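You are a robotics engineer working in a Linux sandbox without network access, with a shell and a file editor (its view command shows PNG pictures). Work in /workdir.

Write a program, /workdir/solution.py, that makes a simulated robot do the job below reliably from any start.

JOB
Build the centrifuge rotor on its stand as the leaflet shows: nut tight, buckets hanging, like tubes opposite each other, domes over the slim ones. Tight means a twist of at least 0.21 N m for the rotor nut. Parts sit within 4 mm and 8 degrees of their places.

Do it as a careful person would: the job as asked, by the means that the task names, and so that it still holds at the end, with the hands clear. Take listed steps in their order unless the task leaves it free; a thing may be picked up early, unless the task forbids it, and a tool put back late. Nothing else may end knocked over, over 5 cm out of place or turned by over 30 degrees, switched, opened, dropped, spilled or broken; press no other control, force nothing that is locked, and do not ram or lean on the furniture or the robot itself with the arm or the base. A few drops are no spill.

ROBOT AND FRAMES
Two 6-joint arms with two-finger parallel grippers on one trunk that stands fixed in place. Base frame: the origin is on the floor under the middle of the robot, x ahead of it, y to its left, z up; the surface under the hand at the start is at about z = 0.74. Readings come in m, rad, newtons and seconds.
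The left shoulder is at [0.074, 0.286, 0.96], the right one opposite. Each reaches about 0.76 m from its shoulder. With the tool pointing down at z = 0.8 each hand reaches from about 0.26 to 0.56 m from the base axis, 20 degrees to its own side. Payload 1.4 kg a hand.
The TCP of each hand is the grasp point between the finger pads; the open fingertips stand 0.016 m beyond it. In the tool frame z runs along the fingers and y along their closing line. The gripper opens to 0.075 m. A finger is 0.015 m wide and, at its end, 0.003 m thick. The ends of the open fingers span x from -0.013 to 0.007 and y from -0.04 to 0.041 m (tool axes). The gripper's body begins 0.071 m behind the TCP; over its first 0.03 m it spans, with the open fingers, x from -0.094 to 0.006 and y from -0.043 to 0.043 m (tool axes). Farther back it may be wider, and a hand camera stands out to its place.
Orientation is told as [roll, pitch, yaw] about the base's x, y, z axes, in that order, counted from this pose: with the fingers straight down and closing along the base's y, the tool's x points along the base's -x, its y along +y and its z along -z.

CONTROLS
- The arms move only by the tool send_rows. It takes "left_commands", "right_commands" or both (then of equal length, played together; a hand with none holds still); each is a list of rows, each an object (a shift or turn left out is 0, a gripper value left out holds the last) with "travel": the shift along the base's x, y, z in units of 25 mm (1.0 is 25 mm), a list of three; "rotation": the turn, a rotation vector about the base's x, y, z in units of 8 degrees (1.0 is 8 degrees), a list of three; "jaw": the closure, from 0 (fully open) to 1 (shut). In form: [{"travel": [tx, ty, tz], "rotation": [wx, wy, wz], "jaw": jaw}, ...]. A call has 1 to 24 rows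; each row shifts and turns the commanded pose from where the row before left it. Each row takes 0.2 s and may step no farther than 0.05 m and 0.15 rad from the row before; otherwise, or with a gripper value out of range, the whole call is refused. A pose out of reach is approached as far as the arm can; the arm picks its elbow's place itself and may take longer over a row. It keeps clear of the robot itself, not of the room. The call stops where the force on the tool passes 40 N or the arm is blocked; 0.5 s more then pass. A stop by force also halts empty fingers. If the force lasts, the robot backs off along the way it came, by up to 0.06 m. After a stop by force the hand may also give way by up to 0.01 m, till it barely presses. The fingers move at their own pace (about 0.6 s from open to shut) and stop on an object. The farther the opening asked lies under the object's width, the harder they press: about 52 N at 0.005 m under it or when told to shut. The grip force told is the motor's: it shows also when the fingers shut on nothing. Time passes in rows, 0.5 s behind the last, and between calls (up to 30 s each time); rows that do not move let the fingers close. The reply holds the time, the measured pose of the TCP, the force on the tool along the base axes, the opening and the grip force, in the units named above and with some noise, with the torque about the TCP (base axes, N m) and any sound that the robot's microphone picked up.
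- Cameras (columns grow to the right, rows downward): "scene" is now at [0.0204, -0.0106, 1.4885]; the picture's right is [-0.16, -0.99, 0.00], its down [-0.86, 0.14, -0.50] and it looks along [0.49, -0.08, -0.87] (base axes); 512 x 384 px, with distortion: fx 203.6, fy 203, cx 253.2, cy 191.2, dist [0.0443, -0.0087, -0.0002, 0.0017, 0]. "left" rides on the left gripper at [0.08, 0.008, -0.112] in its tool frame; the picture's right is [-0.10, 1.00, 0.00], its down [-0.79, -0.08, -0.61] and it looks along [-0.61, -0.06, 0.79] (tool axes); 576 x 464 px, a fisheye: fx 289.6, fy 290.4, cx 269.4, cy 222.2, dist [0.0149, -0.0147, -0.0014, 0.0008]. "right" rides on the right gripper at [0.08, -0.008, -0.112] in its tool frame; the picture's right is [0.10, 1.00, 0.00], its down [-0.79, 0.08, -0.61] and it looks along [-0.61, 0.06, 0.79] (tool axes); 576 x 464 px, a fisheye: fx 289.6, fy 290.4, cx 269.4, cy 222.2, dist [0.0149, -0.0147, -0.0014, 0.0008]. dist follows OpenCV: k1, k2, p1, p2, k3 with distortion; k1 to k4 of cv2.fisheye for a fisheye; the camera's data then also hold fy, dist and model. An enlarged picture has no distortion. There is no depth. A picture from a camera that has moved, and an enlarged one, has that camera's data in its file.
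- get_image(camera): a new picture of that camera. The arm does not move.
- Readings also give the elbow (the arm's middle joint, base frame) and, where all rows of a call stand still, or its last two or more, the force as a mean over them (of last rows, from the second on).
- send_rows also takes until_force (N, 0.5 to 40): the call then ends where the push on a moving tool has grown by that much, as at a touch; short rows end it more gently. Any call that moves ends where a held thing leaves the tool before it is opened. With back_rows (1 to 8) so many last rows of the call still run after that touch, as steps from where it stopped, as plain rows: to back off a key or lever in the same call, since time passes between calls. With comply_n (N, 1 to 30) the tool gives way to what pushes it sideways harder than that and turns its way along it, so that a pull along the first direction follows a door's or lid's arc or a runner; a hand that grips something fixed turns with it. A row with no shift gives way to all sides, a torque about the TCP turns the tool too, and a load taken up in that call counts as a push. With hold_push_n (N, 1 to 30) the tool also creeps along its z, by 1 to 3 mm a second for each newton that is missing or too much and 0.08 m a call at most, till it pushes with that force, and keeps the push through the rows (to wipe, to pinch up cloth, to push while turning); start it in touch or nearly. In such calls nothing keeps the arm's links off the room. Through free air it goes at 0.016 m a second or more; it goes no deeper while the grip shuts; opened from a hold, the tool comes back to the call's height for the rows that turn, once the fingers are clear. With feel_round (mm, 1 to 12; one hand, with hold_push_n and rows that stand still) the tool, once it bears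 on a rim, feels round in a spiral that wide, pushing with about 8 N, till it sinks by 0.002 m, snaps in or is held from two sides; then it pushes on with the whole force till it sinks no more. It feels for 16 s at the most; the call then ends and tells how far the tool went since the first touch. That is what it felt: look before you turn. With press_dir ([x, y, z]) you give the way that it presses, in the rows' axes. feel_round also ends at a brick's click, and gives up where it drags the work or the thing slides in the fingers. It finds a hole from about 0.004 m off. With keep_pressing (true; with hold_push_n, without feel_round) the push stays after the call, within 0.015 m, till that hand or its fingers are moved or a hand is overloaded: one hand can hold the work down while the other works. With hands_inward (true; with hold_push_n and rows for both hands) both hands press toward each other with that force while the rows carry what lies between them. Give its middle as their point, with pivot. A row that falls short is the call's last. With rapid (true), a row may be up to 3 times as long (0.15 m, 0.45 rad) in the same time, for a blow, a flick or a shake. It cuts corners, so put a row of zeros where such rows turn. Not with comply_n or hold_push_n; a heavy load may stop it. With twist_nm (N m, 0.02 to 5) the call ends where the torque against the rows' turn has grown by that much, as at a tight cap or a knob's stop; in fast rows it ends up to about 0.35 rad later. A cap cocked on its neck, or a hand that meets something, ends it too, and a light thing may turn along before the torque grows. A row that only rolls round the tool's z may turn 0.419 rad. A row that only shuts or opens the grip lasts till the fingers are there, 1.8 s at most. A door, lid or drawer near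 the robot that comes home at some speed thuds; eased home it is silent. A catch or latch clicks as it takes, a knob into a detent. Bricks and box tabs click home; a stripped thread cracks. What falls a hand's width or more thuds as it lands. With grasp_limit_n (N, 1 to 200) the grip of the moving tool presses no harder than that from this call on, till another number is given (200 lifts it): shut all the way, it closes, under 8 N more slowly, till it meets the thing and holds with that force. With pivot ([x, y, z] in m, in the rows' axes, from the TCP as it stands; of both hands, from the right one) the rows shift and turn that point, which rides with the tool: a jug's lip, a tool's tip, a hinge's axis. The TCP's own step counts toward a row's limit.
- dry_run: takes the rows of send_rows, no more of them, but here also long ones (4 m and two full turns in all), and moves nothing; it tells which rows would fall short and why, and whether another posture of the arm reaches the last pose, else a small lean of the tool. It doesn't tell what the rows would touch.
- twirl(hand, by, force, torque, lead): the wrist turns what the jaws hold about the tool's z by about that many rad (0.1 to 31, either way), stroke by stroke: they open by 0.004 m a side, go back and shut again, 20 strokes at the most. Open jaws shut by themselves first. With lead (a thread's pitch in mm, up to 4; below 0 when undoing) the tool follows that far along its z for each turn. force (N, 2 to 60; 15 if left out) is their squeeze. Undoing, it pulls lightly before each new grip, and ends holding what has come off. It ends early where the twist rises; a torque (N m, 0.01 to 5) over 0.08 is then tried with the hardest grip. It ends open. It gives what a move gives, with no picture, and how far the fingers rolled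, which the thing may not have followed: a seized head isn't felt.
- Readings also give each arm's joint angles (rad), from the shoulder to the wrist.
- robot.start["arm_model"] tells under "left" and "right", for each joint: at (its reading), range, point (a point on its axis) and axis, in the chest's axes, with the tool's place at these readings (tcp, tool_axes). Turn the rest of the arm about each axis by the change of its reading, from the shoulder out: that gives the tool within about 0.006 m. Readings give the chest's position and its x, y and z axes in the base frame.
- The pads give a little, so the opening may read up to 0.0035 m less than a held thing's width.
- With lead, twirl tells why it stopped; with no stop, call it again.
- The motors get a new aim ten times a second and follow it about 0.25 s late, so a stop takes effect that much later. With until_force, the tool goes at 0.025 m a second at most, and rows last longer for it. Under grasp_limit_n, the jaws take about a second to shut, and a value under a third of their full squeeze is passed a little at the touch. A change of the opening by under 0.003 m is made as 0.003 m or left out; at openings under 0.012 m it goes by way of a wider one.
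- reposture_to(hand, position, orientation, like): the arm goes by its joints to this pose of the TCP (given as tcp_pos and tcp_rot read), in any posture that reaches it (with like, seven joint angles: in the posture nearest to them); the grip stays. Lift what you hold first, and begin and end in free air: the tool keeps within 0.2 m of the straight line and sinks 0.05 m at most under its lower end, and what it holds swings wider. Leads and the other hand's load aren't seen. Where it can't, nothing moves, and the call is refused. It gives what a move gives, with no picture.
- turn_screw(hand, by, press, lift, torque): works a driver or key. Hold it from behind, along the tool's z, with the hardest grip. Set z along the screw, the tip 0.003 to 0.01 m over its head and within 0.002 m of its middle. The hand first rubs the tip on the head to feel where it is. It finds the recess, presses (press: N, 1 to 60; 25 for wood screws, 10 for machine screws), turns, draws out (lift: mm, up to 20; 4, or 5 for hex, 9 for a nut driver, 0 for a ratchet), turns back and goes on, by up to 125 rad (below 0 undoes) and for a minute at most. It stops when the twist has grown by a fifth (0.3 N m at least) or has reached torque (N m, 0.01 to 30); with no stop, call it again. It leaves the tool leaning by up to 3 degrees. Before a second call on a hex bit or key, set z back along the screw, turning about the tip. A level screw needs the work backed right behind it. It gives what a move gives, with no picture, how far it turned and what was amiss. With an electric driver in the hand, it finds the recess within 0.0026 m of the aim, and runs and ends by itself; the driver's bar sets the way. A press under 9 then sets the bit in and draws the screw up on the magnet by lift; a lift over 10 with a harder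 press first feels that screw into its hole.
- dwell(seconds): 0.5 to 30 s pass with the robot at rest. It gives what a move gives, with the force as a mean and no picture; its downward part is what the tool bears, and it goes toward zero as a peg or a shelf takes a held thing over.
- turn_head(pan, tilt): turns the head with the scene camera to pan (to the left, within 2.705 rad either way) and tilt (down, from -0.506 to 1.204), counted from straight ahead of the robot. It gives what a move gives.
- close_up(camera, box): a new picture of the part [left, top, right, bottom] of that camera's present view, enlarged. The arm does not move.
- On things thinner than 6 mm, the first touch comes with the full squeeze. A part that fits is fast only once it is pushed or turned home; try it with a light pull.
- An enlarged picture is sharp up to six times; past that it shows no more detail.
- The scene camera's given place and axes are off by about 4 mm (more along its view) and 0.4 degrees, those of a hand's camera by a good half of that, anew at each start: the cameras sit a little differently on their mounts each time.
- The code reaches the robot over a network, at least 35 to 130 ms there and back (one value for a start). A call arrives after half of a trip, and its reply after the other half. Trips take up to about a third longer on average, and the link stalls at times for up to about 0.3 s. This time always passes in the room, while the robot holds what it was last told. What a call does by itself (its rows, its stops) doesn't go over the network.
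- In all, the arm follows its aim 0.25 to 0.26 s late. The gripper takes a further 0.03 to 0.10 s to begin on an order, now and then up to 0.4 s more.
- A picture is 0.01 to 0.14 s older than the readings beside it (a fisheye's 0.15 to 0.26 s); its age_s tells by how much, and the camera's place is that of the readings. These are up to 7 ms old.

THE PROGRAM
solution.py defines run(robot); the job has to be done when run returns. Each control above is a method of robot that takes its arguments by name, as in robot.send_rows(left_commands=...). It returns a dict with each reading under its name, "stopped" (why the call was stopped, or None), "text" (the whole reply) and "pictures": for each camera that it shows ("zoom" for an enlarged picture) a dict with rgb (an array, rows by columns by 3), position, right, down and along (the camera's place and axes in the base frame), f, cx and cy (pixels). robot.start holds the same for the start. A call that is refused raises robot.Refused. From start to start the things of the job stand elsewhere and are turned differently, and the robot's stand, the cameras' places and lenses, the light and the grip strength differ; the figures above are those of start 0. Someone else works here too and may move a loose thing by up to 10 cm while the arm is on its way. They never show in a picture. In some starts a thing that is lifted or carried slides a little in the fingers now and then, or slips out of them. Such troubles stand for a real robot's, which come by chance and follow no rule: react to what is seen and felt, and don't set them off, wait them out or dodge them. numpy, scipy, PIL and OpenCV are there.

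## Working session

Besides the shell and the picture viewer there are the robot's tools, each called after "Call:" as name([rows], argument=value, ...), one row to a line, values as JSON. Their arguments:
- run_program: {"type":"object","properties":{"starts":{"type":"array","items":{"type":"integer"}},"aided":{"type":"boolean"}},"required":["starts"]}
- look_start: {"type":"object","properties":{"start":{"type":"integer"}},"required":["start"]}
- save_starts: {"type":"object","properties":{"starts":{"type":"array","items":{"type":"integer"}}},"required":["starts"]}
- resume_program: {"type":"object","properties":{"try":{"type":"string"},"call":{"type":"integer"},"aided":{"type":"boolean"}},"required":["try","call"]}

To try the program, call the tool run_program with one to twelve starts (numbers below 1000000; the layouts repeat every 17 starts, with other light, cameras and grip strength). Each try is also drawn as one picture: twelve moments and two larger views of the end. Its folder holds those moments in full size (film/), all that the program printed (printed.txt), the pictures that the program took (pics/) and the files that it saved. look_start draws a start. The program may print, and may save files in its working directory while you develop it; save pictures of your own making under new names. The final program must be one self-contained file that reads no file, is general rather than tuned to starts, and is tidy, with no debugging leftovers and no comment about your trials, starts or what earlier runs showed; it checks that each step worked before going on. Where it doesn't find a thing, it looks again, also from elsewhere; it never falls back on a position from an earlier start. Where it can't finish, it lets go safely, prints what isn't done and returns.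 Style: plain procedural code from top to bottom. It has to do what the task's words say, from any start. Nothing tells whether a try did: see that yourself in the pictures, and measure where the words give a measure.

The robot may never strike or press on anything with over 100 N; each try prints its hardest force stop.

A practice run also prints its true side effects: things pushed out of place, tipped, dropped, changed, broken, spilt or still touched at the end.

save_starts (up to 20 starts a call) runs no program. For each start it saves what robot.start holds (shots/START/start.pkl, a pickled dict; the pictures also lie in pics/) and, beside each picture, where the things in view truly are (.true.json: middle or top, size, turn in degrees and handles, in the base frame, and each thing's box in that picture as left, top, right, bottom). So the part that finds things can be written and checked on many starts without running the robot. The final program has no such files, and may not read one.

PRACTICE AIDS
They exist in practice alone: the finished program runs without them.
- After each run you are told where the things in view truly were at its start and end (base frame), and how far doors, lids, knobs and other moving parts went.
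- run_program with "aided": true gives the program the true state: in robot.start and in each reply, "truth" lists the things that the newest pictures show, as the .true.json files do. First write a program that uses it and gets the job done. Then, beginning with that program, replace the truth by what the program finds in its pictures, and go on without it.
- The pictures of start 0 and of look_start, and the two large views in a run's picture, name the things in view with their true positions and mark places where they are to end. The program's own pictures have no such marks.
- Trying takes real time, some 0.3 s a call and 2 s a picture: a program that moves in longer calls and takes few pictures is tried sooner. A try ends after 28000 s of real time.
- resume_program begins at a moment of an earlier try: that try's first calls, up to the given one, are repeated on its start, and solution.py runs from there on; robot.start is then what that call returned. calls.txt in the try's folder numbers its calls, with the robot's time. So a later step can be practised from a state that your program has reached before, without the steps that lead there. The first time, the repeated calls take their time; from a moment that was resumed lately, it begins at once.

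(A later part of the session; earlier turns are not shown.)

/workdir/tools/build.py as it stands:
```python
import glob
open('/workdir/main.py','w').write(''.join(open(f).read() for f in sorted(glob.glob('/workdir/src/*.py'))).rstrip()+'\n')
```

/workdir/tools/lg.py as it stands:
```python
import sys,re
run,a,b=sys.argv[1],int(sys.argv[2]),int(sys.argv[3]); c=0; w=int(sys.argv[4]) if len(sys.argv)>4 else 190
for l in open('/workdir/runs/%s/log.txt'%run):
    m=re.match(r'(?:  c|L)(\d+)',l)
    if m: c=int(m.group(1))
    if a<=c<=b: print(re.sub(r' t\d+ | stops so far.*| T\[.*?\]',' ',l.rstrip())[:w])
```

Call:
resume_program(try="028_start0", call=131, aided=true)

```text
start 0: the program ran to its end; ended at 556 s after 220 calls; force stops 0; side effects: none; picture: runs/030_start0/film.png
truly, at the start (base frame, m): rotor stand middle [0.485, -0.025, 0.804], turned -75.0 degrees; rotor yoke middle [0.391, 0.235, 0.755], turned -115.0 degrees; rotor bucket middle [0.66, 0.364, 0.784], turned -120.0 degrees; blue tube adapter middle [0.452, -0.164, 0.787], turned -77.0 degrees; wide spin tube middle [0.57, -0.194, 0.803], turned -90.0 degrees; rotor bucket middle [0.628, 0.271, 0.784], turned -71.0 degrees; yellow tube adapter middle [0.457, -0.355, 0.787], turned -83.0 degrees; slim spin tube middle [0.57, -0.252, 0.803], turned -90.0 degrees; aerosol dome middle [0.344, -0.126, 0.77], turned -54.0 degrees; rotor bucket middle [0.575, 0.184, 0.784], turned -85.0 degrees; blue tube adapter middle [0.359, -0.448, 0.787], turned -124.0 degrees; wide spin tube middle [0.569, -0.31, 0.803], turned -90.0 degrees; rotor bucket middle [0.598, 0.105, 0.784], turned -92.0 degrees; yellow tube adapter middle [0.424, -0.282, 0.787], turned -92.0 degrees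; slim spin tube middle [0.569, -0.368, 0.803], turned -90.0 degrees; aerosol dome middle [0.308, -0.282, 0.77], turned -98.0 degrees
truly, at the end (base frame, m): rotor stand middle [0.485, -0.025, 0.804], turned -75.0 degrees; rotor yoke middle [0.485, -0.025, 0.84], turned -165.0 degrees; rotor bucket middle [0.465, 0.047, 0.814], turned 105.0 degrees; blue tube adapter middle [0.452, -0.164, 0.787], turned -77.0 degrees; wide spin tube middle [0.57, -0.194, 0.803], turned -90.0 degrees; rotor bucket middle [0.504, -0.098, 0.814], turned -75.0 degrees; yellow tube adapter middle [0.457, -0.355, 0.787], turned -83.0 degrees; slim spin tube middle [0.57, -0.252, 0.803], turned -90.0 degrees; aerosol dome middle [0.344, -0.126, 0.77], turned -54.0 degrees; rotor bucket middle [0.412, -0.046, 0.814], turned -165.0 degrees; blue tube adapter middle [0.359, -0.448, 0.787], turned -124.0 degrees; wide spin tube middle [0.569, -0.31, 0.803], turned -90.0 degrees; rotor bucket middle [0.558, -0.005, 0.814], turned -165.0 degrees; yellow tube adapter middle [0.424, -0.282, 0.787], turned -92.0 degrees; slim spin tube middle [0.569, -0.368, 0.803], turned -90.0 degrees; aerosol dome middle [0.292, -0.373, 0.77], turned -84.0 degrees
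DONE hang_buckets 220
```

```bash
cd /workdir; grep -E "^==|OFF|rss" runs/030_start0/log.txt | cut -c1-170; sed -n '/== set_in c184/,/== take c220/p' runs/029_start10/log.txt | cut -c1-190
```

```text
== take c139 left bucket score0.40 tilt122 take180 put180 LYING seat [438.7 218.9 764.9] axis [-0.5 -0.9 0.0]
== take -> True
== set_in c148 left bucket score0.40 tilt122 take180 put180 seat [438.8 219.0 764.9] axis [-0.5 -0.9 0.0]
== set_in -> False
   OFF bucket [0.0 0.0 0.0] match 0.20666666666666667
== take c173 left bucket score1.00 tilt50 take0 put0 LYING seat [435.8 221.6 740.0] axis [0.0 0.0 1.0]
== take -> True
== set_in c183 left bucket score1.00 tilt50 take0 put0 seat [436.1 222.1 740.0] axis [0.0 0.0 1.0]
== set_in -> True
   OFF bucket [0.4 0.2 0.1] match 0.8181818181818182
== take c198 left bucket score1.22 tilt43 take-45 put-50 seat [503.0 -103.4 769.6] axis [0.0 0.0 1.0]
== take -> True
== set_in c206 left bucket score1.22 tilt43 take-45 put-50 seat [503.3 -103.4 769.7] axis [0.0 0.0 1.0]
== set_in -> True
   OFF bucket [1.0 0.1 0.1] match 0.8074534161490683
== take c229 left bucket score1.18 tilt51 take0 put-70 seat [559.8 -14.1 769.7] axis [0.0 0.0 1.0]
== take -> True
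== set_in c238 left bucket score1.18 tilt51 take0 put-70 seat [560.1 -12.9 769.5] axis [0.0 0.0 1.0]
== set_in -> True
   OFF bucket [1.5 0.1 0.4] match 0.7801047120418848
== take c263 left bucket score1.35 tilt27 take10 put-70 seat [415.0 -47.7 769.8] axis [0.0 0.0 1.0]
== take -> False
== take c285 left bucket score1.31 tilt27 take-5 put-85 seat [414.7 -47.7 769.3] axis [0.0 0.0 1.0]
== take -> True
== set_in c296 left bucket score1.31 tilt27 take-5 put-85 seat [414.9 -48.4 769.3] axis [0.0 0.0 1.0]
== set_in -> True
   OFF bucket [1.0 -0.4 0.2] match 0.851063829787234
== take c319 left bucket score1.38 tilt23 take-35 put-10 seat [469.5 42.7 769.6] axis [0.0 0.0 1.0]
== take -> True
== set_in c328 left bucket score1.38 tilt23 take-35 put-10 seat [469.9 42.8 769.6] axis [0.0 0.0 1.0]
== set_in -> True
   OFF bucket [0.7 -0.0 0.4] match 0.9417989417989417
rss 221 cpu 60
== set_in c184 left bucket score0.40 tilt106 take0 put0 seat [470.9 195.4 764.9] axis [-0.5 -0.9 0.0]
  c185 t289 l n7 d[0.2 0.3 100.7] r[0.0 -0.0 -0.0] -> [524.4 144.7 884.7] F[-0.3 0.0 -2.2] T[0.06 0.01 0.01] w48.5  
  c186 t292 l n14 d[-60.9 42.1 -81.6] r[11.1 -1.8 -38.0] -> [470.7 187.8 810.9] F[-0.9 -0.8 -1.6] T[0.06 -0.05 0.00] w48.5  
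  c187 t294 l n4 d[-2.1 0.8 -10.3] r[1.4 -0.2 0.4] -> [469.7 189.3 803.4] F[0.7 -0.7 -0.7] T[0.02 -0.01 -0.01] w48.5  
L188 l f678 corr[0.4 0.1 0.5 -0.0 0.1 -0.1] bu24:74
     held bucket at [449.8 156.8 788.8] lean[-29.4 -49.0] yaw-120.9 inhand[-75.4 -2.3 34.8 102.5 -1.1] ([0.441, 0.166, 0.787], -29.0, 85)
  c189 t296 l n4 d[-1.8 -0.5 -8.8] r[3.8 -1.5 1.2] -> [468.5 188.8 796.1] F[0.5 0.1 -0.2] T[-0.03 0.06 0.01] w48.4  
L190 l f687 corr[0.3 -0.4 0.2 -0.1 0.0 0.0] bu24:82
     held bucket at [449.4 156.0 778.7] lean[-28.8 -49.5] yaw-37.4 inhand[-76.4 -2.0 32.8 100.0 -1.0] ([0.44, 0.166, 0.778], -27.0, 88)
  c191 t298 l n4 d[-0.9 0.6 -3.3] r[2.0 -0.9 0.3] -> [468.1 189.3 794.8] F[0.9 0.3 0.1] T[-0.07 0.06 0.00] w48.4  
L192 l f689 corr[-0.1 -0.2 0.2 -0.1 0.0 0.1] bu24:58
     held bucket at [449.2 156.3 776.4] lean[-28.1 -49.9] yaw-35.4 inhand[-77.3 -0.9 32.1 99.4 -0.6] ([0.44, 0.167, 0.778], -27.0, 86)
  c193 t301 l n4 d[0.1 0.6 0.8] r[2.8 -1.6 -0.8] -> [468.4 191.3 792.6] F[0.2 -0.1 -0.3] T[-0.02 0.02 0.00] w47.5  
  c194 t302 l n4 d[-0.1 -1.5 3.2] r[0.1 0.3 -0.0] -> [466.3 189.2 794.4] F[-1.1 1.0 -0.8] T[0.01 -0.04 -0.01] w47.2  
  c195 t303 l n4 d[1.9 0.8 1.5] r[-0.5 -0.1 0.0] -> [468.7 189.5 796.1] F[-0.2 0.3 -0.8] T[0.04 -0.01 -0.02] w47.2  
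L196 l f698 corr[-0.2 -0.1 0.5 -0.1 0.0 0.1] bu24:63
     held bucket at [449.0 156.5 776.3] lean[-29.2 -49.3] yaw-36.0 inhand[-79.3 -1.4 28.5 95.2 -0.9] ([0.441, 0.166, 0.779], -27.0, 81)
  c197 t306 l n5 d[-0.9 0.5 -8.3] r[1.3 -0.6 0.8] -> [470.5 189.7 792.5] F[0.3 0.4 0.4] T[-0.05 0.06 -0.05] w47.1  
  c198 t307 l n4 d[-2.9 0.1 -6.6] r[0.6 0.0 0.2] -> [470.6 190.6 789.2] F[0.0 -0.2 2.2] T[-0.08 0.07 0.02] w46.9  
  c199 t309 l n4 d[-2.9 -0.7 -3.1] r[-0.2 0.6 0.2] -> [470.2 190.6 789.0] F[0.0 0.7 2.9] T[0.00 0.03 -0.06] w46.9  
  c200 t310 l n4 d[-2.5 -0.6 -2.9] r[-0.2 0.6 -0.3] -> [470.2 190.4 788.8] F[0.0 0.9 3.1] T[-0.03 0.03 -0.01] w46.8  
  c201 t311 l n4 d[0.0 0.0 4.0] r[0.0 -0.0 -0.0] -> [469.9 190.4 789.0] F[0.4 0.6 1.6] T[0.00 -0.01 0.01] w46.8  
L202 l f694 corr[-0.1 -0.0 0.2 -0.1 0.0 0.1] bu24:55
     held bucket at [452.3 155.9 768.5] lean[-27.4 -50.3] yaw-33.1 inhand[-80.4 1.1 27.4 94.6 0.1] ([0.444, 0.169, 0.773], -26.0, 76)
  c203 t313 l n1 d[0.0 0.0 0.0] r[0.0 0.0 0.0] -> [468.8 190.0 788.5] F[0.3 -1.3 0.0] T[0.00 0.00 0.00] w64.9  
  c204 t315 l n6 d[0.2 0.1 40.2] r[0.0 -0.0 -0.0] -> [463.3 192.2 821.0] F[0.7 0.3 -0.3] T[0.02 -0.02 0.00] w64.7  
L205 l f737 corr[-0.1 -0.3 0.0 -0.2 0.1 0.0] bu24:16
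  c206 t317 l n5 d[0.2 0.1 30.1] r[0.0 -0.0 -0.0] -> [461.6 191.4 850.1] F[0.7 0.7 0.2] T[0.05 -0.02 0.01] w64.7  
L207 l f799 corr[0.1 0.0 -0.1 -0.2 0.1 0.1] bu24:17
== set_in -> False
   OFF bucket [0.0 0.0 0.0] match 0.17105263157894737
   bucket         est [448.9 157.4 764.9] lean[-28.7 -49.6] yaw -34.4 | ([0.475, 0.156, 0.765], -17.0, 90, [0.723, 0.807])
   stand          est [495.1 -42.1 804.9] lean[0.1 0.1] yaw 14.0 | ([0.495, -0.032, 0.804], -73.0, 0, [0.74, 0.869])
  c208 t326 l n24 d[-16.2 -55.4 -0.3] r[-16.0 -13.8 117.5] -> [437.1 134.5 849.2] F[0.2 -0.2 0.7] T[-0.02 0.02 -0.04] w74.7  
  c209 t329 l n11 d[-7.9 -14.9 -1.2] r[-4.8 -4.0 35.6] -> [427.8 117.1 849.5] F[-0.5 0.6 0.1] T[-0.01 0.00 -0.05] w74.7  
L210 l f637 corr[0.1 0.5 -0.1 0.1 -0.0 0.1] fi0:95 bu15:83 bu24:16
  c211 t331 l n4 d[0.1 0.1 13.1] r[0.0 -0.0 0.0] -> [428.1 118.9 856.0] F[2.2 0.1 -0.8] T[-0.02 -0.02 -0.04] w74.7  
  c212 t332 l n4 d[-0.2 -1.3 6.7] r[-0.2 -0.6 0.0] -> [428.3 116.9 862.7] F[0.0 -0.3 -1.1] T[-0.01 -0.06 -0.01] w74.7  
  c213 t336 l n12 d[-123.9 160.1 177.1] r[-0.9 7.9 -36.1] -> [312.5 279.1 1046.2] F[0.5 -0.4 0.2] T[0.01 0.03 0.00] w74.7  
L214 l f1214 corr[-0.5 -1.0 -0.8 -0.1 -0.0 0.1] st2:84 nu9:96 yo10:87 bu17:78 bu18:84 bu25:24
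L215 l f894 corr[0.0 -0.5 -0.2 0.0 0.0 0.0] st2:89 bl4:89 ye5:96 do7:68 nu9:91 yo10:85 bu17:76 bu18:70 bu26:13
L216 l f289 corr[-0.1 0.1 0.3 0.0 -0.0 0.0] fi0:93 st2:84 bl4:81 ye5:84 do7:67 do8:96 nu9:75 yo10:46 wi11:66 wi12:73 sl13:66 bu15:80 bu17:64 bu18:63
L217 l f935 corr[-0.1 -0.2 -0.4 -0.0 0.0 -0.0] st2:96 yo10:82 bu17:100
L218 l f289 corr[-0.0 0.3 0.2 -0.0 -0.0 0.0] fi0:93 st2:81 bl4:86 ye5:83 do7:70 do8:91 nu9:75 yo10:46 wi11:64 wi12:74 sl13:66 bu15:81 bu17:66 bu18:61 bu27:68
  c219 t349 l n21 d[184.3 -86.8 -195.2] r[-2.0 -7.3 -83.0] -> [496.0 189.1 853.1] F[0.0 0.3 -0.3] T[-0.01 -0.01 0.00] w74.7  
L220 l f661 corr[-0.2 1.1 0.4 -0.0 0.1 0.1] fi0:96 st2:88 bu17:70 bu27:88
== take c220 left bucket score0.40 tilt106 take0 put0 LYING seat [467.0 202.4 764.9] axis [-0.5 -0.9 0.0]
```

```bash
cd /workdir/tools; python lg.py 028_start8 535 626 250 | grep -v "^L" | cut -c1-260 | head -100
```

```text
  c535 r n4 d[-0.4 1.3 -2.9] r[0.2 -0.1 0.1] -> [446.1 -447.1 849.9] F[0.2 0.9 -0.5]  w40.7  
     held blue adapter at [450.5 -449.6 798.0] lean[0.2 0.0] yaw-5.9 inhand[-2.6 -0.3 6.2 23.5 -0.1] ([0.448, -0.452, 0.797], -66.0, 1)
  c537 r n5 d[-0.4 0.9 -8.0] r[0.0 -0.2 0.0] -> [445.7 -447.5 842.2] F[0.1 -0.2 -1.1]  w40.7  
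  c538 r n4 d[-0.0 0.0 -1.8] r[-0.0 0.0 -0.0] -> [446.1 -447.8 840.9] F[-0.2 0.0 0.0]  w40.7  
  c539 r n1 d[0.0 0.0 0.0] r[0.0 0.0 0.0] -> [445.9 -447.1 840.2] F[0.0 0.9 0.5]  w57.7  
  c540 r n6 d[0.3 0.0 40.3] r[-0.0 -0.0 0.0] -> [444.9 -447.1 875.9] F[0.2 -0.1 0.5]  w57.7  
== set_in -> False
   OFF blue adapter [318.2 60.1 0.4] match 0.9090909090909091
   blue adapter   est [449.8 -449.0 789.0] lean[-0.2 0.3] yaw -5.9 | ([0.448, -0.452, 0.787], -66.0, 0, [0.74, 0.835])
   bucket         est [647.8 -193.0 764.5] lean[-51.1 25.9] yaw 153.2 | ([0.648, -0.195, 0.765], -117.0, 90, [0.732, 0.797])
== take c541 right blue adapter score0.36 tilt23 take-20 put-15 seat [608.4 -173.1 681.6] axis [0.0 0.0 1.0]
  c542 r n4 d[0.1 0.0 11.4] r[-0.0 -0.0 -0.0] -> [445.3 -447.1 886.7] F[0.4 0.1 -0.5]  w57.7  
  c543 r n5 d[-0.8 0.3 12.0] r[-0.1 -0.5 0.1] -> [445.9 -446.9 900.4] F[0.8 -0.4 1.0]  w57.7  
  c545 r n5 d[0.5 -1.3 -33.7] r[-0.2 0.2 0.3] -> [446.6 -447.2 872.7] F[-0.5 -0.1 0.4]  w57.7  
  c547 r n5 d[-0.8 -0.1 -30.0] r[0.1 0.4 0.0] -> [446.8 -447.1 843.5] F[0.1 1.0 0.9]  w57.7  
  c549 r n4 d[-0.5 0.0 -2.2] r[0.0 0.2 -0.0] -> [445.9 -447.3 840.2] F[0.5 0.6 -0.2]  w57.7  
  c550 r n4 d[0.4 -0.2 1.2] r[-0.2 0.1 -0.1] -> [445.7 -447.5 839.7] F[-0.5 0.2 0.0]  w57.7  
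  c551 r n4 d[0.6 -0.0 1.7] r[-0.2 0.1 -0.1] -> [445.1 -447.5 840.5] F[-0.4 0.5 -0.3]  w57.7  
  c552 r n4 d[1.2 -0.0 1.0] r[0.1 -0.3 0.0] -> [446.9 -448.1 841.3] F[-1.3 -0.5 0.2]  w57.7  
  c553 r n1 d[0.0 0.0 0.0] r[0.0 0.0 0.0] -> [447.1 -448.0 841.5] F[-0.1 -0.5 -0.4]  w40.9  
== take -> True
== set_in c553 right blue adapter score0.36 tilt23 take-20 put-15 seat [608.3 -173.0 681.5] axis [0.0 0.0 1.0]
  c554 r n4 d[0.2 -0.0 21.0] r[-0.0 -0.0 -0.0] -> [444.0 -446.5 855.3] F[0.0 -0.4 -1.6]  w40.9  
  c555 r n4 d[3.1 -1.5 7.5] r[-0.5 -1.0 -0.0] -> [450.5 -448.5 866.1] F[2.2 -0.2 0.0]  w19.1 stopped in row 4 (right hand): the held thing left the tool; the commanded pose is now the measured one 
  c556 r n1 d[0.0 0.0 0.0] r[0.0 0.0 0.0] -> [450.2 -448.9 865.7] F[-0.7 0.8 0.4]  w58.2  
== set_in -> False
   OFF blue adapter [317.7 84.1 1.1] match None
   blue adapter   est [453.3 -450.3 812.9] lean[-22.9 -0.1] yaw 14.4 | ([0.448, -0.452, 0.787], -66.0, 0, [0.74, 0.835])
   bucket         est [647.7 -192.9 764.4] lean[-51.1 25.9] yaw 153.2 | ([0.648, -0.195, 0.765], -117.0, 90, [0.732, 0.797])
  c557 r n4 d[0.1 -0.0 12.0] r[-0.0 -0.0 -0.0] -> [449.5 -448.6 874.8] F[0.6 -0.3 -0.1]  w58.2  
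  c558 r n13 d[-136.5 179.7 164.7] r[3.4 9.9 19.9] -> [312.9 -280.0 1042.7] F[0.7 -0.5 0.2]  w75.0  
== take c563 right blue adapter score0.32 tilt23 take-20 put-15 seat [608.3 -172.8 681.9] axis [0.0 0.0 1.0]
  c564 r n11 d[129.4 -178.7 -135.4] r[-3.5 -9.4 -20.3] -> [444.0 -446.7 908.8] F[-0.2 0.9 0.1]  w57.7  
  c566 r n6 d[3.4 -3.2 -43.3] r[0.2 0.3 -0.0] -> [447.0 -450.5 864.9] F[-0.9 -0.2 1.4]  w57.7  
  c568 r n5 d[-0.3 2.0 -22.2] r[-0.1 0.0 0.2] -> [448.2 -449.7 843.5] F[-0.2 -0.3 1.1]  w57.7  
  c570 r n4 d[-1.0 2.2 -3.0] r[-0.1 0.1 0.2] -> [447.1 -448.7 840.8] F[-0.1 0.4 0.7]  w57.7  
  c571 r n1 d[0.0 0.0 0.0] r[0.0 0.0 0.0] -> [446.3 -448.2 839.0] F[0.2 1.0 0.3]  w40.9  
== take -> True
== set_in c571 right blue adapter score0.32 tilt23 take-20 put-15 seat [608.9 -173.2 681.8] axis [0.0 0.0 1.0]
  c572 r n4 d[0.2 -0.0 22.0] r[-0.0 -0.0 -0.0] -> [442.1 -446.3 853.2] F[-0.5 0.0 -1.5]  w40.9  
  c573 r n4 d[4.2 -1.9 8.1] r[-0.5 -1.1 -0.0] -> [447.8 -447.9 862.4] F[-0.7 -0.1 -1.0]  w40.9  
  c574 r n23 d[157.9 291.1 126.1] r[4.4 0.1 4.8] -> [597.1 -205.6 995.3] F[-3.0 -0.7 -0.5]  w40.9  right hand out of reach, approached as far as the arm can: row 18 (row 18: the arm can't take that pose from this posture; short by 0.006 m and 0.0 rad
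  c575 r n6 d[7.5 35.0 -8.0] r[0.2 3.7 0.5] -> [611.9 -201.7 1006.5] F[-3.7 -1.2 -1.2]  w40.9  right hand out of reach, approached as far as the arm can: row 1 (row 1: the arm can't take that pose from this posture; short by 0.008 m and 0.017 rad) 
  c576 r n6 d[-7.0 31.4 -21.2] r[-0.7 8.4 0.5] -> [615.0 -201.4 985.8] F[-15.0 -3.3 -8.6]  w40.9  right hand out of reach, approached as far as the arm can: row 1 (row 1: the arm can't take that pose from this posture; short by 0.008 m and 0.035 rad)
  c577 r n6 d[-10.2 30.8 -0.0] r[-0.4 6.9 0.6] -> [605.1 -201.5 958.0] F[-25.1 -7.0 -13.9]  w40.9  right hand out of reach, approached as far as the arm can: row 1 (row 1: the arm can't take that pose from this posture; short by 0.007 m and 0.017 rad
  c578 r n4 d[-0.4 -0.4 24.3] r[-0.0 0.0 -0.0] -> [602.3 -202.0 934.3] F[2.2 0.1 -0.3]  w40.9 stopped in row 1 (right hand): the arm was blocked; the commanded pose is now the measured one right hand out of reach, approached as far as the arm can: ro
  c579 r n19 d[-156.8 -260.9 -9.5] r[-3.0 -0.4 -4.8] -> [443.8 -449.1 934.4] F[1.3 -0.7 0.0]  w40.9  
  c580 r n4 d[2.5 1.0 -10.0] r[0.1 -0.3 0.0] -> [442.0 -447.1 922.4] F[0.5 0.6 0.1]  w40.9  
  c581 r n4 d[4.3 -1.1 2.1] r[-0.0 -0.4 -0.0] -> [444.7 -447.6 922.8] F[-1.4 0.0 -1.3]  w40.9  
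     held blue adapter at [448.5 -449.8 871.6] lean[-0.1 0.0] yaw18.9 inhand[-2.7 -0.3 5.6 23.4 -0.2] ([0.447, -0.453, 0.871], -66.0, 1)
  c583 r n7 d[1.1 0.2 -72.4] r[0.0 0.1 -0.0] -> [448.8 -449.7 854.4] F[0.1 0.0 -0.1]  w40.9  
  c584 r n4 d[-3.1 1.9 -3.6] r[0.2 0.6 -0.1] -> [444.7 -447.5 849.1] F[0.4 -0.7 -0.7]  w40.9  
  c585 r n4 d[1.0 -0.4 2.1] r[-0.2 -0.1 -0.0] -> [444.5 -447.2 849.5] F[-0.6 -0.5 0.0]  w40.9  
  c586 r n4 d[1.2 -0.7 1.8] r[-0.3 -0.3 -0.0] -> [445.2 -447.8 849.8] F[0.4 0.2 -1.9]  w40.9  
     held blue adapter at [449.4 -449.5 798.7] lean[0.3 -0.1] yaw18.6 inhand[-2.7 -0.2 5.6 23.5 -0.2] ([0.447, -0.452, 0.798], -66.0, 1)
  c588 r n4 d[0.2 -0.2 -8.0] r[-0.1 -0.3 0.3] -> [448.3 -448.9 846.6] F[0.5 0.4 -0.7]  w40.9  
  c589 r n5 d[-2.7 1.1 -7.9] r[0.3 0.9 0.0] -> [445.0 -447.5 839.3] F[-0.6 0.4 0.4]  w40.9  
  c590 r n1 d[0.0 0.0 0.0] r[0.0 0.0 0.0] -> [445.0 -447.6 839.3] F[-0.4 0.2 0.9]  w58.0  
  c591 r n6 d[0.3 -0.0 40.3] r[-0.0 -0.0 0.0] -> [444.7 -447.8 874.0] F[0.8 0.2 -0.8]  w58.0  
== set_in -> False
   OFF blue adapter [319.2 59.5 0.3] match 0.9172932330827067
   blue adapter   est [449.2 -449.6 788.6] lean[-0.2 0.3] yaw 18.8 | ([0.447, -0.452, 0.787], -66.0, 0, [0.74, 0.835])
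   bucket         est [648.3 -193.0 764.7] lean[-51.1 25.8] yaw 153.1 | ([0.648, -0.195, 0.765], -117.0, 90, [0.732, 0.797])
== take c592 right blue adapter score0.33 tilt23 take-20 put-15 seat [608.9 -173.1 681.7] axis [0.0 0.0 1.0]
  c593 r n4 d[0.1 0.0 12.1] r[-0.0 -0.0 -0.0] -> [445.2 -447.5 886.1] F[0.5 -0.3 -1.0]  w58.0  
  c594 r n5 d[-1.4 -0.0 12.3] r[-0.1 -0.7 0.1] -> [445.9 -447.7 899.9] F[1.2 -0.2 0.8]  w58.0  
  c596 r n5 d[-0.0 -0.8 -33.7] r[0.0 0.1 0.5] -> [446.5 -448.5 873.2] F[-0.2 0.2 0.7]  w58.0  
  c598 r n5 d[-0.9 0.1 -30.7] r[0.3 0.7 0.1] -> [446.5 -448.6 842.5] F[-0.3 0.7 0.4]  w58.0  
  c600 r n4 d[-0.8 -0.3 -1.4] r[-0.1 -0.1 -0.1] -> [445.6 -448.2 840.3] F[-0.2 -0.2 -0.3]  w58.0  
  c601 r n1 d[0.0 0.0 0.0] r[0.0 0.0 0.0] -> [444.8 -447.8 838.1] F[0.9 -0.3 0.8]  w40.9  
== take -> True
== set_in c601 right blue adapter score0.33 tilt23 take-20 put-15 seat [608.8 -173.2 681.6] axis [0.0 0.0 1.0]
  c602 r n4 d[0.2 -0.0 21.4] r[-0.0 -0.0 -0.0] -> [441.3 -446.3 851.2] F[-0.1 0.2 -1.3]  w40.9  
  c603 r n4 d[3.5 -1.5 8.7] r[-0.5 -1.1 0.0] -> [446.2 -448.6 863.4] F[1.6 -0.1 0.3]  w29.4 stopped in row 4 (right hand): the held thing left the tool; the commanded pose is now the measured one 
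  c604 r n1 d[0.0 0.0 0.0] r[0.0 0.0 0.0] -> [446.2 -448.2 862.9] F[-0.1 0.0 -0.5]  w57.5  
== set_in -> False
   OFF blue adapter [319.4 84.1 0.8] match None
   blue adapter   est [450.8 -450.9 813.0] lean[-22.8 0.2] yaw 37.4 | ([0.447, -0.452, 0.787], -66.0, 0, [0.74, 0.835])
   bucket         est [648.1 -193.1 764.6] lean[-51.1 25.8] yaw 153.1 | ([0.648, -0.195, 0.765], -117.0, 90, [0.732, 0.797])
  c605 r n4 d[0.1 -0.0 12.2] r[-0.0 -0.0 -0.0] -> [444.7 -447.7 871.0] F[0.9 0.1 -1.2]  w57.5  
  c606 r n13 d[-131.5 179.1 168.7] r[3.0 9.4 19.4] -> [312.1 -280.8 1043.4] F[0.9 0.1 0.5]  w75.0  
== take c611 right blue adapter score0.31 tilt23 take-20 put-10 seat [608.2 -173.1 681.9] axis [0.0 0.0 1.0]
  c612 r n11 d[130.1 -178.1 -137.1] r[-2.9 -9.1 -19.9] -> [443.9 -445.8 907.9] F[-0.7 0.1 0.0]  w58.2  
  c614 r n6 d[2.8 -2.3 -42.2] r[-0.2 -0.1 -0.1] -> [447.9 -448.7 867.8] F[0.8 -0.3 -0.4]  w58.2  
  c616 r n5 d[-2.3 1.2 -24.8] r[-0.1 0.2 0.0] -> [446.5 -447.8 842.9] F[0.4 0.5 1.3]  w58.2  
  c618 r n4 d[-0.2 0.8 -2.4] r[-0.1 -0.1 -0.0] -> [446.4 -448.1 839.1] F[-0.2 -0.8 0.3]  w58.2  
  c619 r n4 d[0.1 0.7 1.1] r[-0.1 0.2 0.1] -> [446.3 -448.0 839.2] F[0.1 -0.4 0.3]  w58.2  
  c620 r n1 d[0.0 0.0 0.0] r[0.0 0.0 0.0] -> [445.6 -448.2 839.2] F[1.9 -1.4 -1.5]  w40.9  
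== take -> True
== set_in c620 right blue adapter score0.31 tilt23 take-20 put-10 seat [608.9 -173.5 681.7] axis [0.0 0.0 1.0]
  c621 r n4 d[0.2 -0.0 22.1] r[-0.0 -0.0 -0.0] -> [442.6 -447.5 856.9] F[2.3 -0.5 -1.2]  w18.6 stopped in row 4 (right hand): the held thing left the tool; the commanded pose is now the measured one 
  c622 r n1 d[0.0 0.0 0.0] r[0.0 0.0 0.0] -> [442.7 -447.4 856.6] F[-0.7 0.9 -0.4]  w58.0  
== set_in -> False
   OFF blue adapter [319.2 75.9 0.6] match None
   blue adapter   est [446.0 -448.1 805.0] lean[-23.1 -0.1] yaw 11.2 | ([0.447, -0.451, 0.787], -65.0, 0, [0.74, 0.835])
   bucket         est [648.3 -193.4 764.7] lean[-51.1 25.8] yaw 153.1 | ([0.648, -0.195, 0.765], -117.0, 90, [0.732, 0.797])
Traceback (most recent call last):
  File "solution.py", line 26, in run
    try: step()
         ~~~~^^
```

```bash
cd /workdir && ls && cp -r src src_030 && python tools/build.py && wc -l main.py src/*.py && cat tools/wrap_all.py && cat tools/wrap_drop.py
```

```text
__pycache__
lib.py
main.py
pics
res
runs
shots
solution.py
src
src_022
src_027
src_028
start0
tools
view
  1771 main.py
   168 src/a_base.py
   142 src/b_shapes.py
   578 src/c_vision.py
   169 src/d_motion.py
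   182 src/e_plan.py
   440 src/f_steps.py
    92 src/z_run.py
  3542 total
import sys; sys.path.insert(0,'/workdir/tools')
from hook import *
import resource,traceback
def run(robot):
    install(robot)
    try:
        for step,_ in M.STEPS:
            checkpoint(); log('#### '+step.__name__); step()
        print('DONE')
    except Exception as e:
        log(traceback.format_exc()); print('FAIL',step.__name__,repr(e))
    checkpoint(); M.clear_hands(); compare(); log('rss %d cpu %.0f'%(resource.getrusage(0).ru_maxrss/1024,time.process_time()))
import sys; sys.path.insert(0,'/workdir/tools')
from hook import *
import resource,traceback
CHANCE={'yoke':.15,'nut':.2,'bucket':.2,'adapter':.25,'tube':.3,'dome':.4}
def run(robot):
    install(robot)
    rng=np.random.default_rng(int(abs(robot.start['left_tcp_pos'][0])*1e4)+1)
    travel,command=M.travel,M.command; S=dict(arm=False,done=set())
    def my_travel(side,goal,gap=.075):
        h=M.held_by(side); p=M.world['carrying']; key=p and id(p['seat'])
        if h and p['seat']['offset'][2]!=0 or h and h['kind'] in('yoke','nut'):
            if key not in S['done'] and p['seat']['support']['kind']!='stand' or key not in S['done'] and h['kind']=='yoke':
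                S['done'].add(key); S.setdefault('keep',[]).append(p['seat']); S['arm']=rng.random()<CHANCE[h['kind'].split()[-1]]
        r=travel(side,goal,gap); S['arm']=False; return r
    def my_command(side,steps,jaw=None,**o):
        if S['arm'] and np.linalg.norm(np.sum(steps,0)[:2])>.03:
            S['arm']=False; k=int(rng.integers(0,min(24,max(1,int((len(steps)-3)*.9))))); h=M.held_by(side)
            rows=[dict(travel=(s[:3]/.025).tolist(),rotation=(s[3:]/(8*M.DEG)).tolist()) for s in steps][:24]
            rows[k]['jaw']=M.jaw_for(M.gap_for(h['kind'])); rows=rows[:k+3]; log('== DROP %s row %d of %d'%(h['kind'],k,len(steps)))
            M.note(M.world['robot'].send_rows(**{side+'_commands':rows})); return M.world['reply']['stopped'] or 'dropped'
        return command(side,steps,jaw,**o)
    M.travel,M.command=my_travel,my_command
    M.screw_down=lambda nut:None
    for step,_ in M.STEPS:
        checkpoint(); log('#### '+step.__name__)
        try: step()
        except Exception as e:
            log(traceback.format_exc()); print('FAIL',step.__name__,repr(e))
            if step in (M.survey,M.mount_yoke): break
    checkpoint(); M.clear_hands(); compare(); log('rss %d cpu %.0f'%(resource.getrusage(0).ru_maxrss/1024,time.process_time()))
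```

```bash
cd /workdir && cat src/a_base.py src/b_shapes.py
```

```text
"""Builds the swing-out rotor on its stand, guided by the two hand cameras."""
import time

import cv2
import numpy as np
from scipy.linalg import block_diag
from scipy.spatial.transform import Rotation

MM = 0.001
DEG = np.pi / 180
TABLE = 0.74
UP = np.array([0.0, 0.0, 1.0])
FINGERS_DOWN = np.diag([-1.0, 1.0, -1.0])
ON_ITS_SIDE = np.array([[0.0, 0, 1], [0, 1, 0], [-1, 0, 0]])  # the axes of a part that lies with its top along x
SIGN = {'left': 1, 'right': -1}
OVERHEAD = 0.022  # room kept over things on the way
TIGHT = 0.38  # N m on the nut: well over what is asked, well under what turns the stand
MATCH = 0.45  # share of a thing's edges that a picture must show for the thing to count as seen

# The robot, its last readings, the things it knows of and their joint covariance.
world = {}


# ---------------------------------------------------------------- poses

def rotation(vector):
    return Rotation.from_rotvec(vector).as_matrix()


def frame(position, axes=np.eye(3)):
    """A 4 x 4 pose, or a stack of them."""
    position, axes = np.asarray(position, float), np.asarray(axes)
    pose = np.zeros(np.broadcast_shapes(position.shape[:-1], axes.shape[:-2]) + (4, 4))
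    pose[..., :3, :3], pose[..., :3, 3], pose[..., 3, 3] = axes, position, 1
    return pose


def turned(angle):
    return rotation(np.multiply.outer(angle, UP))


def tool_axes(tilt, heading):
    """Fingers leaning from straight down toward the heading, closing on a level line."""
    return turned(heading) @ rotation(np.multiply.outer(tilt, [0, -1, 0])) @ FINGERS_DOWN


def nudged(pose, twist):
    """The pose shifted by twist[:3] and turned about its own origin by twist[3:]."""
    return frame(pose[:3, 3] + twist[:3], rotation(twist[3:]) @ pose[:3, :3])


def twist_between(start, goal):
    turn = Rotation.from_matrix(goal[:3, :3] @ start[:3, :3].T).as_rotvec()
    return np.r_[goal[:3, 3] - start[:3, 3], turn]


def raised(pose, height):
    return frame(pose[..., :3, 3] + height * UP, pose[..., :3, :3])


def placed(pose, points):
    return points @ np.swapaxes(pose[..., :3, :3], -1, -2) + pose[..., None, :3, 3]


def yaw_of(pose):
    return np.arctan2(pose[1, 0] - pose[0, 1], pose[0, 0] + pose[1, 1])


def heading_of(pose):
    """The heading of a tool pose, told by its closing line."""
    return np.arctan2(-pose[0, 1], pose[1, 1])


def unit(vectors):
    return vectors / np.maximum(np.linalg.norm(vectors, axis=-1, keepdims=True), 1e-12)


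def wrapped(angle, period=2 * np.pi):
    return (angle + period / 2) % period - period / 2


# ---------------------------------------------------------------- the arms

def outward(side, point):
    return np.arctan2(point[1] - 0.3 * SIGN[side], point[0] - 0.06)


def distance_from(side, pose):
    return np.hypot(pose[0, 3] - 0.06, pose[1, 3] - 0.3 * SIGN[side])


def posture(side, pose):
    """Points and axes of the six joints at a tool pose, and the room left to the arm's limits (about rad)."""
    upper, fore = 0.264, 0.2523
    base = np.array([0.06, 0.3 * SIGN[side], 0.96])
    along = pose[..., :3, 2]
    wrist = pose[..., :3, 3] - 0.044 * pose[..., :3, 0] - 0.1663 * along
    out = unit((wrist - base) * [1, 1, 0])
    across = np.cross(UP, out)
    sideways = (along * across).sum(-1)
    drop = unit(along - sideways[..., None] * across)
    shoulder, knuckle = base + 0.02 * out, wrist - 0.074 * drop
    far, high = ((knuckle - shoulder) * out).sum(-1), (knuckle - shoulder)[..., 2]
    span = np.hypot(far, high)
    bend = np.arccos(np.clip((span ** 2 - upper ** 2 - fore ** 2) / (2 * upper * fore), -1, 1))
    lean = np.arctan2(far, high) - np.arctan2(fore * np.sin(bend), upper + fore * np.cos(bend))
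    elbow = shoulder + upper * (np.sin(lean)[..., None] * out + np.cos(lean)[..., None] * UP)
    pitch = np.arctan2((drop * out).sum(-1), drop[..., 2]) % (2 * np.pi) - lean - bend - 0.2402
    swing = np.cross(across, drop)
    roll = np.arccos(np.clip((swing * pose[..., :3, 0]).sum(-1), -1, 1))
    camera = pose[..., :3, 3] + 0.087 * pose[..., :3, 0] - 0.121 * along
    off_trunk = np.maximum(camera[..., 0] - 0.177, camera[..., 2] - 0.878)
    room = np.min([8 * (0.51 - span), 15 * off_trunk, 2.9 - bend, 1.53 + lean, 1.53 - abs(pitch),
                   1.5 - np.arcsin(np.minimum(abs(sideways), 1)), 2.05 - roll], axis=0)
    return [base, shoulder, elbow, knuckle, wrist, wrist], [UP, across, across, across, swing, along], room


# Spread of what parts the true tool from its readings: joint offsets, sag under gravity, shift and
# turn of the arm's base, of the tool, and a rest that belongs to the present posture alone.
ARM_SPREAD = np.r_[np.array([1, 1, 1, 3, 1.5, 2]) * DEG, [0.025] * 3,
                   np.repeat([20 * MM, 0.4 * DEG, 3 * MM, 0.5 * DEG, 1.0 * MM, 0.15 * DEG], 3)]
ARM_SIZE = len(ARM_SPREAD)
ARM_SLOT = {'left': slice(0, ARM_SIZE), 'right': slice(ARM_SIZE, 2 * ARM_SIZE)}


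def error_basis(side, reading):
    """How each of an arm's error terms moves the tool at this reading (6 x ARM_SIZE)."""
    points, axes, _ = posture(side, reading)
    turns = np.array([np.r_[np.cross(axis, reading[:3, 3] - point), axis]
                      for point, axis in zip(points + points[:1] * 3, axes + list(np.eye(3)))]).T
    sag = -turns[:, 1:4] * turns[2, 1:4]
    return np.hstack([turns[:, :6], sag, np.eye(6, 3), turns[:, 6:], np.kron(np.eye(2), reading[:3, :3]), np.eye(6)])


def arm_covariance(side):
    """Before any picture: the error terms may be large, but together they shift the tool by little."""
    cov = np.diag(ARM_SPREAD ** 2)
    shift = error_basis(side, frame([0.38, 0.2 * SIGN[side], 0.92], tool_axes(0.3, 0)))[:3]
    return cov - cov @ shift.T @ np.linalg.solve(shift @ cov @ shift.T + (7 * MM) ** 2 * np.eye(3), shift @ cov)


def true_pose(side, reading):
    return nudged(reading, error_basis(side, reading) @ world['errors'][ARM_SLOT[side]])


def reading_for(side, pose):
    """The reading at which the tool truly has this pose."""
    reading = pose
    for _ in range(4):
        reading = nudged(reading, twist_between(true_pose(side, reading), pose))
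    return reading


def note(reply):
    world['reply'] = reply
    for side in SIGN:
        axes = Rotation.from_euler('xyz', reply[side + '_tcp_rot']).as_matrix() @ FINGERS_DOWN
        world['reading'][side] = frame(reply[side + '_tcp_pos'] + axes @ world['bias'][side], axes)


def tool_now(side):
    return true_pose(side, world['reading'][side])


def opening(side):
    return world['reply'][side + '_grip_width']


# ---------------------------------------------------------------- shapes of the parts (mm, from the foot's middle)

def line(start, end, gap=3.5):
    """Points on a straight edge, each followed by its direction."""
    start, end = np.array(start, float), np.array(end, float)
    count = max(2, round(np.linalg.norm(end - start) / gap))
    share = 0.06 + 0.88 * (np.arange(count) + 0.5) / count
    return np.c_[(start + share[:, None] * (end - start)) * MM, np.tile(unit(end - start), (count, 1))]


def ring(radius, height, gap=3.5):
    angle = np.linspace(0, 2 * np.pi, max(12, round(2 * np.pi * radius / gap)), endpoint=False)
    x, y = np.cos(angle), np.sin(angle)
    return np.c_[radius * MM * x, radius * MM * y, height * MM + 0 * x, -y, x, 0 * x]


def outline(eye, radius, foot, top, gap=3.5):
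    """The two sides of an upright cylinder as the eye sees them."""
    sides = [np.zeros((0, 6))]
    for sign in (1, -1) if np.hypot(*eye[:2]) > 1.3 * radius * MM else ():
        angle = np.arctan2(eye[1], eye[0]) + sign * np.arccos(radius * MM / np.hypot(*eye[:2]))
        rim = radius * np.array([np.cos(angle), np.sin(angle), 0])
        sides.append(line(rim + foot * UP, rim + top * UP, gap))
    return np.vstack(sides)


def moved(pose, edges):
    return np.c_[placed(pose, edges[:, :3]), edges[:, 3:] @ pose[:3, :3].T]


def copies(edges, matrices):
    return np.vstack([moved(frame([0, 0, 0], matrix), np.vstack(edges)) for matrix in matrices])


def patch(toward, sideways, heights):
    """Points (toward the camera, sideways, up) where a part is tried for its colour."""
    return np.array([[x, y, z] for x in toward for y in sideways for z in heights]) * MM


def shape(radius, height, edges, walls, boxes=(), keys=(), period=0, marks=(), clear=None, pins=(), below=None):
    """walls: upright cylinders (radius, foot, top). boxes: pairs of opposite corners. pins: poses of trunnion pins.

    keys are the edges that tell the part's turn, which repeats with the period. below are the edges seen from under the foot.
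    marks pair a colour with points that have it; the clear points do not have the first of these colours.
    """
    return dict(radius=radius * MM, height=height * MM, edges=np.vstack(edges), walls=np.reshape(walls, (-1, 3)) * MM,
                boxes=np.sort(np.reshape(boxes, (-1, 2, 3)), axis=1) * MM, keys=np.reshape(keys, (-1, 6)),
                period=period, marks=marks, clear=clear, pins=pins, below=np.vstack(below or edges))


QUARTERS = [turned(k * np.pi / 2) for k in range(4)]
EIGHTHS = QUARTERS + [quarter @ np.diag([1, -1, 1]) for quarter in QUARTERS]


def stand_shape():
    square = [line([8, 8, 85], [8, 8, 109.5], 2), line([8, -8, 109.5], [8, 8, 109.5], 2),
              line([8, -8, 84.8], [8, 8, 84.8], 2), line([6, -6, 112.7], [6, 6, 112.7], 2)]
    return shape(59.5, 129, [ring(59.5, 0.3, 6), ring(59.5, 19.2, 6), ring(17.9, 19.5), ring(17.8, 84.7)],
                 [(59.5, 0, 19.2), (17.9, 19.5, 84.7), (4, 113, 128.5)],
                 [[-8, -8, 85], [8, 8, 109.5], [-6, -6, 109.5], [6, 6, 112.7]], copies(square, QUARTERS), np.pi / 2,
                 [('teal', np.r_[patch([-12, 12], [-52, -40, 40, 52], [20]), patch([35, 50], [-20, 0, 20], [20])])],
                 np.r_[patch([0], [-70, 70], [10]), patch([70], [0], [0])])


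def yoke_shape():
    inner, outer, top = 28.1, 36.65, 17.7
    arm = []
    for y in (inner, outer):
        arm += [line([outer, y, top], [65.8, y, top], 6), line([outer, y, 0], [91.7, y, 0], 6),
                line([69.3, y, 7.8], [80.3, y, 7.8], 5), line([69.3, y, 7.8], [69.3, y, 14]), line([80.3, y, 7.8], [80.3, y, 14]),
                line([84, y, top], [91.7, y, top]), line([91.7, y, 0], [91.7, y, top], 6)]
    arm += [line([x, inner, z], [x, outer, z]) for x, z in ((91.7, top), (91.7, 0), (84, top), (65.8, top))]
    arm += [line([outer, 0, z], [outer, inner, z], 6) for z in (0, top)] + [line([8.3, 0, 29.8], [8.3, 8.3, 29.8])]
    blocks = np.array([[[start, inner, 0], [end, outer, z]] for start, end, z in
                       ((outer, 66, top), (66, 69.3, 14), (69.3, 80.3, 7.8), (80.3, 84, 14), (84, 91.7, top))])
    boxes = np.vstack([[[[-outer, -outer, 0], [outer, outer, top]]]] + [blocks @ matrix.T for matrix in EIGHTHS])
    return shape(99, 30, [ring(20.9, 29.8)], [(20.9, top, 29.8)], boxes, copies(arm, EIGHTHS), np.pi / 2,
                 [('slate', np.r_[ring(34, 18, 12), ring(18, 30, 9)][:, :3])], ring(115, 0, 40)[:, :3])


def bucket_shape():
    pins = [frame([0, 0, 67.75 * MM], rotation([turn, 0, 0])) for turn in (-np.pi / 2, np.pi / 2)]
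    keys = np.vstack([moved(pin, np.r_[ring(4, 39, 1.3), ring(4.6, 26.9, 1.8), ring(8.8, 24.7, 3)]) for pin in pins])
    return shape(24.9, 87.8, [ring(24.9, 87.8, 5), ring(23, 87.8, 1.8), ring(23.7, 3.3, 3)], [(24.9, 6, 87.8), (22, 0, 6)],
                 [[[-3.7, 22 * sign, 64], [3.7, 38.5 * sign, 71.5]] for sign in (1, -1)], keys, np.pi,
                 [('shade', ring(16, 88, 8)[:, :3]), ('grey', patch([22], [-14, 0, 14], [10, 30, 50]))],
                 ring(30, 88, 14)[:, :3], pins, below=[ring(24.9, 87.8, 5), ring(21, -0.1, 2.5)])


def adapter_shape(bore, colour):
    marks = np.r_[patch([15], [-15, 0, 15], [6, 30, 55, 80]), ring(19, 95, 15)[:, :3]]
    return shape(21.2, 94.7, [ring(21.25, 94.7), ring(bore, 94.7), ring(20.2, 0.5)], [(21.2, 3, 94.7)], marks=[(colour, marks)],
                 clear=np.r_[patch([0], [-28, 28], [15, 80]), patch([30], [0], [0]), patch([-30], [0], [95])])


def tube_shape(cap, body, colour):
    return shape(cap, 117.3, [ring(cap, 117.3, 2.5), ring(cap, 106.6, 2.5)], [(cap, 106.6, 117.3), (body, 20, 106.6)],
                 marks=[(colour, np.r_[ring(0.6 * cap, 117), ring(0.6 * cap, 111)][:, :3]),
                        ('orange', patch([22], [-25, -12, 0, 12, 25], [30, 50]))],
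                 clear=np.r_[patch([0], [-cap - 6, cap + 6], [113]), patch([body], [0], [85, 95]), patch([-cap - 8], [0], [120])])


def nut_shape():
    return shape(15.4, 18.9, [ring(15.45, 18.9, 2), ring(15.4, 4.7, 2), ring(4.2, 18.9, 2)], [(15.35, 4.7, 18.9)],
                 marks=[('red', ring(11, 17)[:, :3])], clear=ring(25, 11, 12)[:, :3])


def dome_shape():
    return shape(28.6, 60.2, [ring(28.6, 1.2), ring(28.6, 8.3), ring(25.5, 55.8, 8), ring(21.9, 60.2)], [(28.6, 1, 8.3), (25.5, 8.3, 56)],
                 marks=[('smoke', np.r_[ring(18, 58, 9)[:, :3], patch([18], [-14, 0, 14], [20, 35])])],
                 clear=np.r_[patch([0], [-33, 33], [20, 50]), patch([36], [0], [0]), patch([-34], [0], [58])])


# A finger from the tip back: tool z, tool x of the edge away from the camera, thickness.
FINGER = np.array([[16, -4.5, 2.5], [0, -17, 4.9], [-10, -23, 6.8], [-20, -30, 10], [-30, -36, 14.5],
                   [-40, -43, 18.6], [-50, -53, 23.5]])


def fingers_shape():
    """The outline of the wide-open fingers as their own camera sees it, in the tool frame."""
    inner = [[x, 37.5, z] for z, x, _ in FINGER[:6]]
    outer = [[6, 37.5 + thickness, z] for z, _, thickness in FINGER[:6]]
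    edges = [line(a, b, 2) for path in (inner, outer) for a, b in zip(path, path[1:])]
    return shape(0, 0, [copies(edges, EIGHTHS[::4])], [])


SHAPES = {'fingers': fingers_shape(), 'stand': stand_shape(), 'yoke': yoke_shape(), 'nut': nut_shape(),
          'bucket': bucket_shape(), 'dome': dome_shape(),
          'yellow adapter': adapter_shape(10.25, 'yellow'), 'blue adapter': adapter_shape(16.4, 'blue'),
          'slim tube': tube_shape(10.7, 7.9, 'yellow'), 'wide tube': tube_shape(17.05, 13.85, 'blue')}
COUNTS = {'stand': 1, 'blue adapter': 2, 'yellow adapter': 2, 'yoke': 1, 'dome': 2, 'nut': 1, 'bucket': 4,
          'wide tube': 2, 'slim tube': 2}
TOPPLING = ['blue adapter', 'yellow adapter', 'dome', 'bucket', 'wide tube', 'slim tube']  # parts that may come to lie on their side

# Least and most (brightness, red over green, blue over green), as logarithms against the table's own colour.
COLOURS = {'teal': ((-2, -0.7, 0.08), (0.3, -0.29, 0.29)), 'blue': ((-2.5, -1, 0.26), (0.2, -0.12, 1)),
           'yellow': ((-2, 0.03, -2.5), (0.4, 0.27, -0.38)), 'red': ((-2, 0.45, -0.22), (0.3, 2.5, 0.3)),
           'orange': ((-2, 0.3, -1.2), (0.2, 0.95, -0.24)),
           'slate': ((-1.6, -0.11, 0.055), (-0.15, 0.01, 0.24)), 'smoke': ((-1.2, -0.28, 0.05), (0.1, -0.1, 0.22)),
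           'shade': ((-2.5, -0.11, 0.035), (-0.3, 0.03, 0.22)), 'grey': ((-0.9, -0.06, -0.04), (-0.03, 0.03, 0.05))}
```

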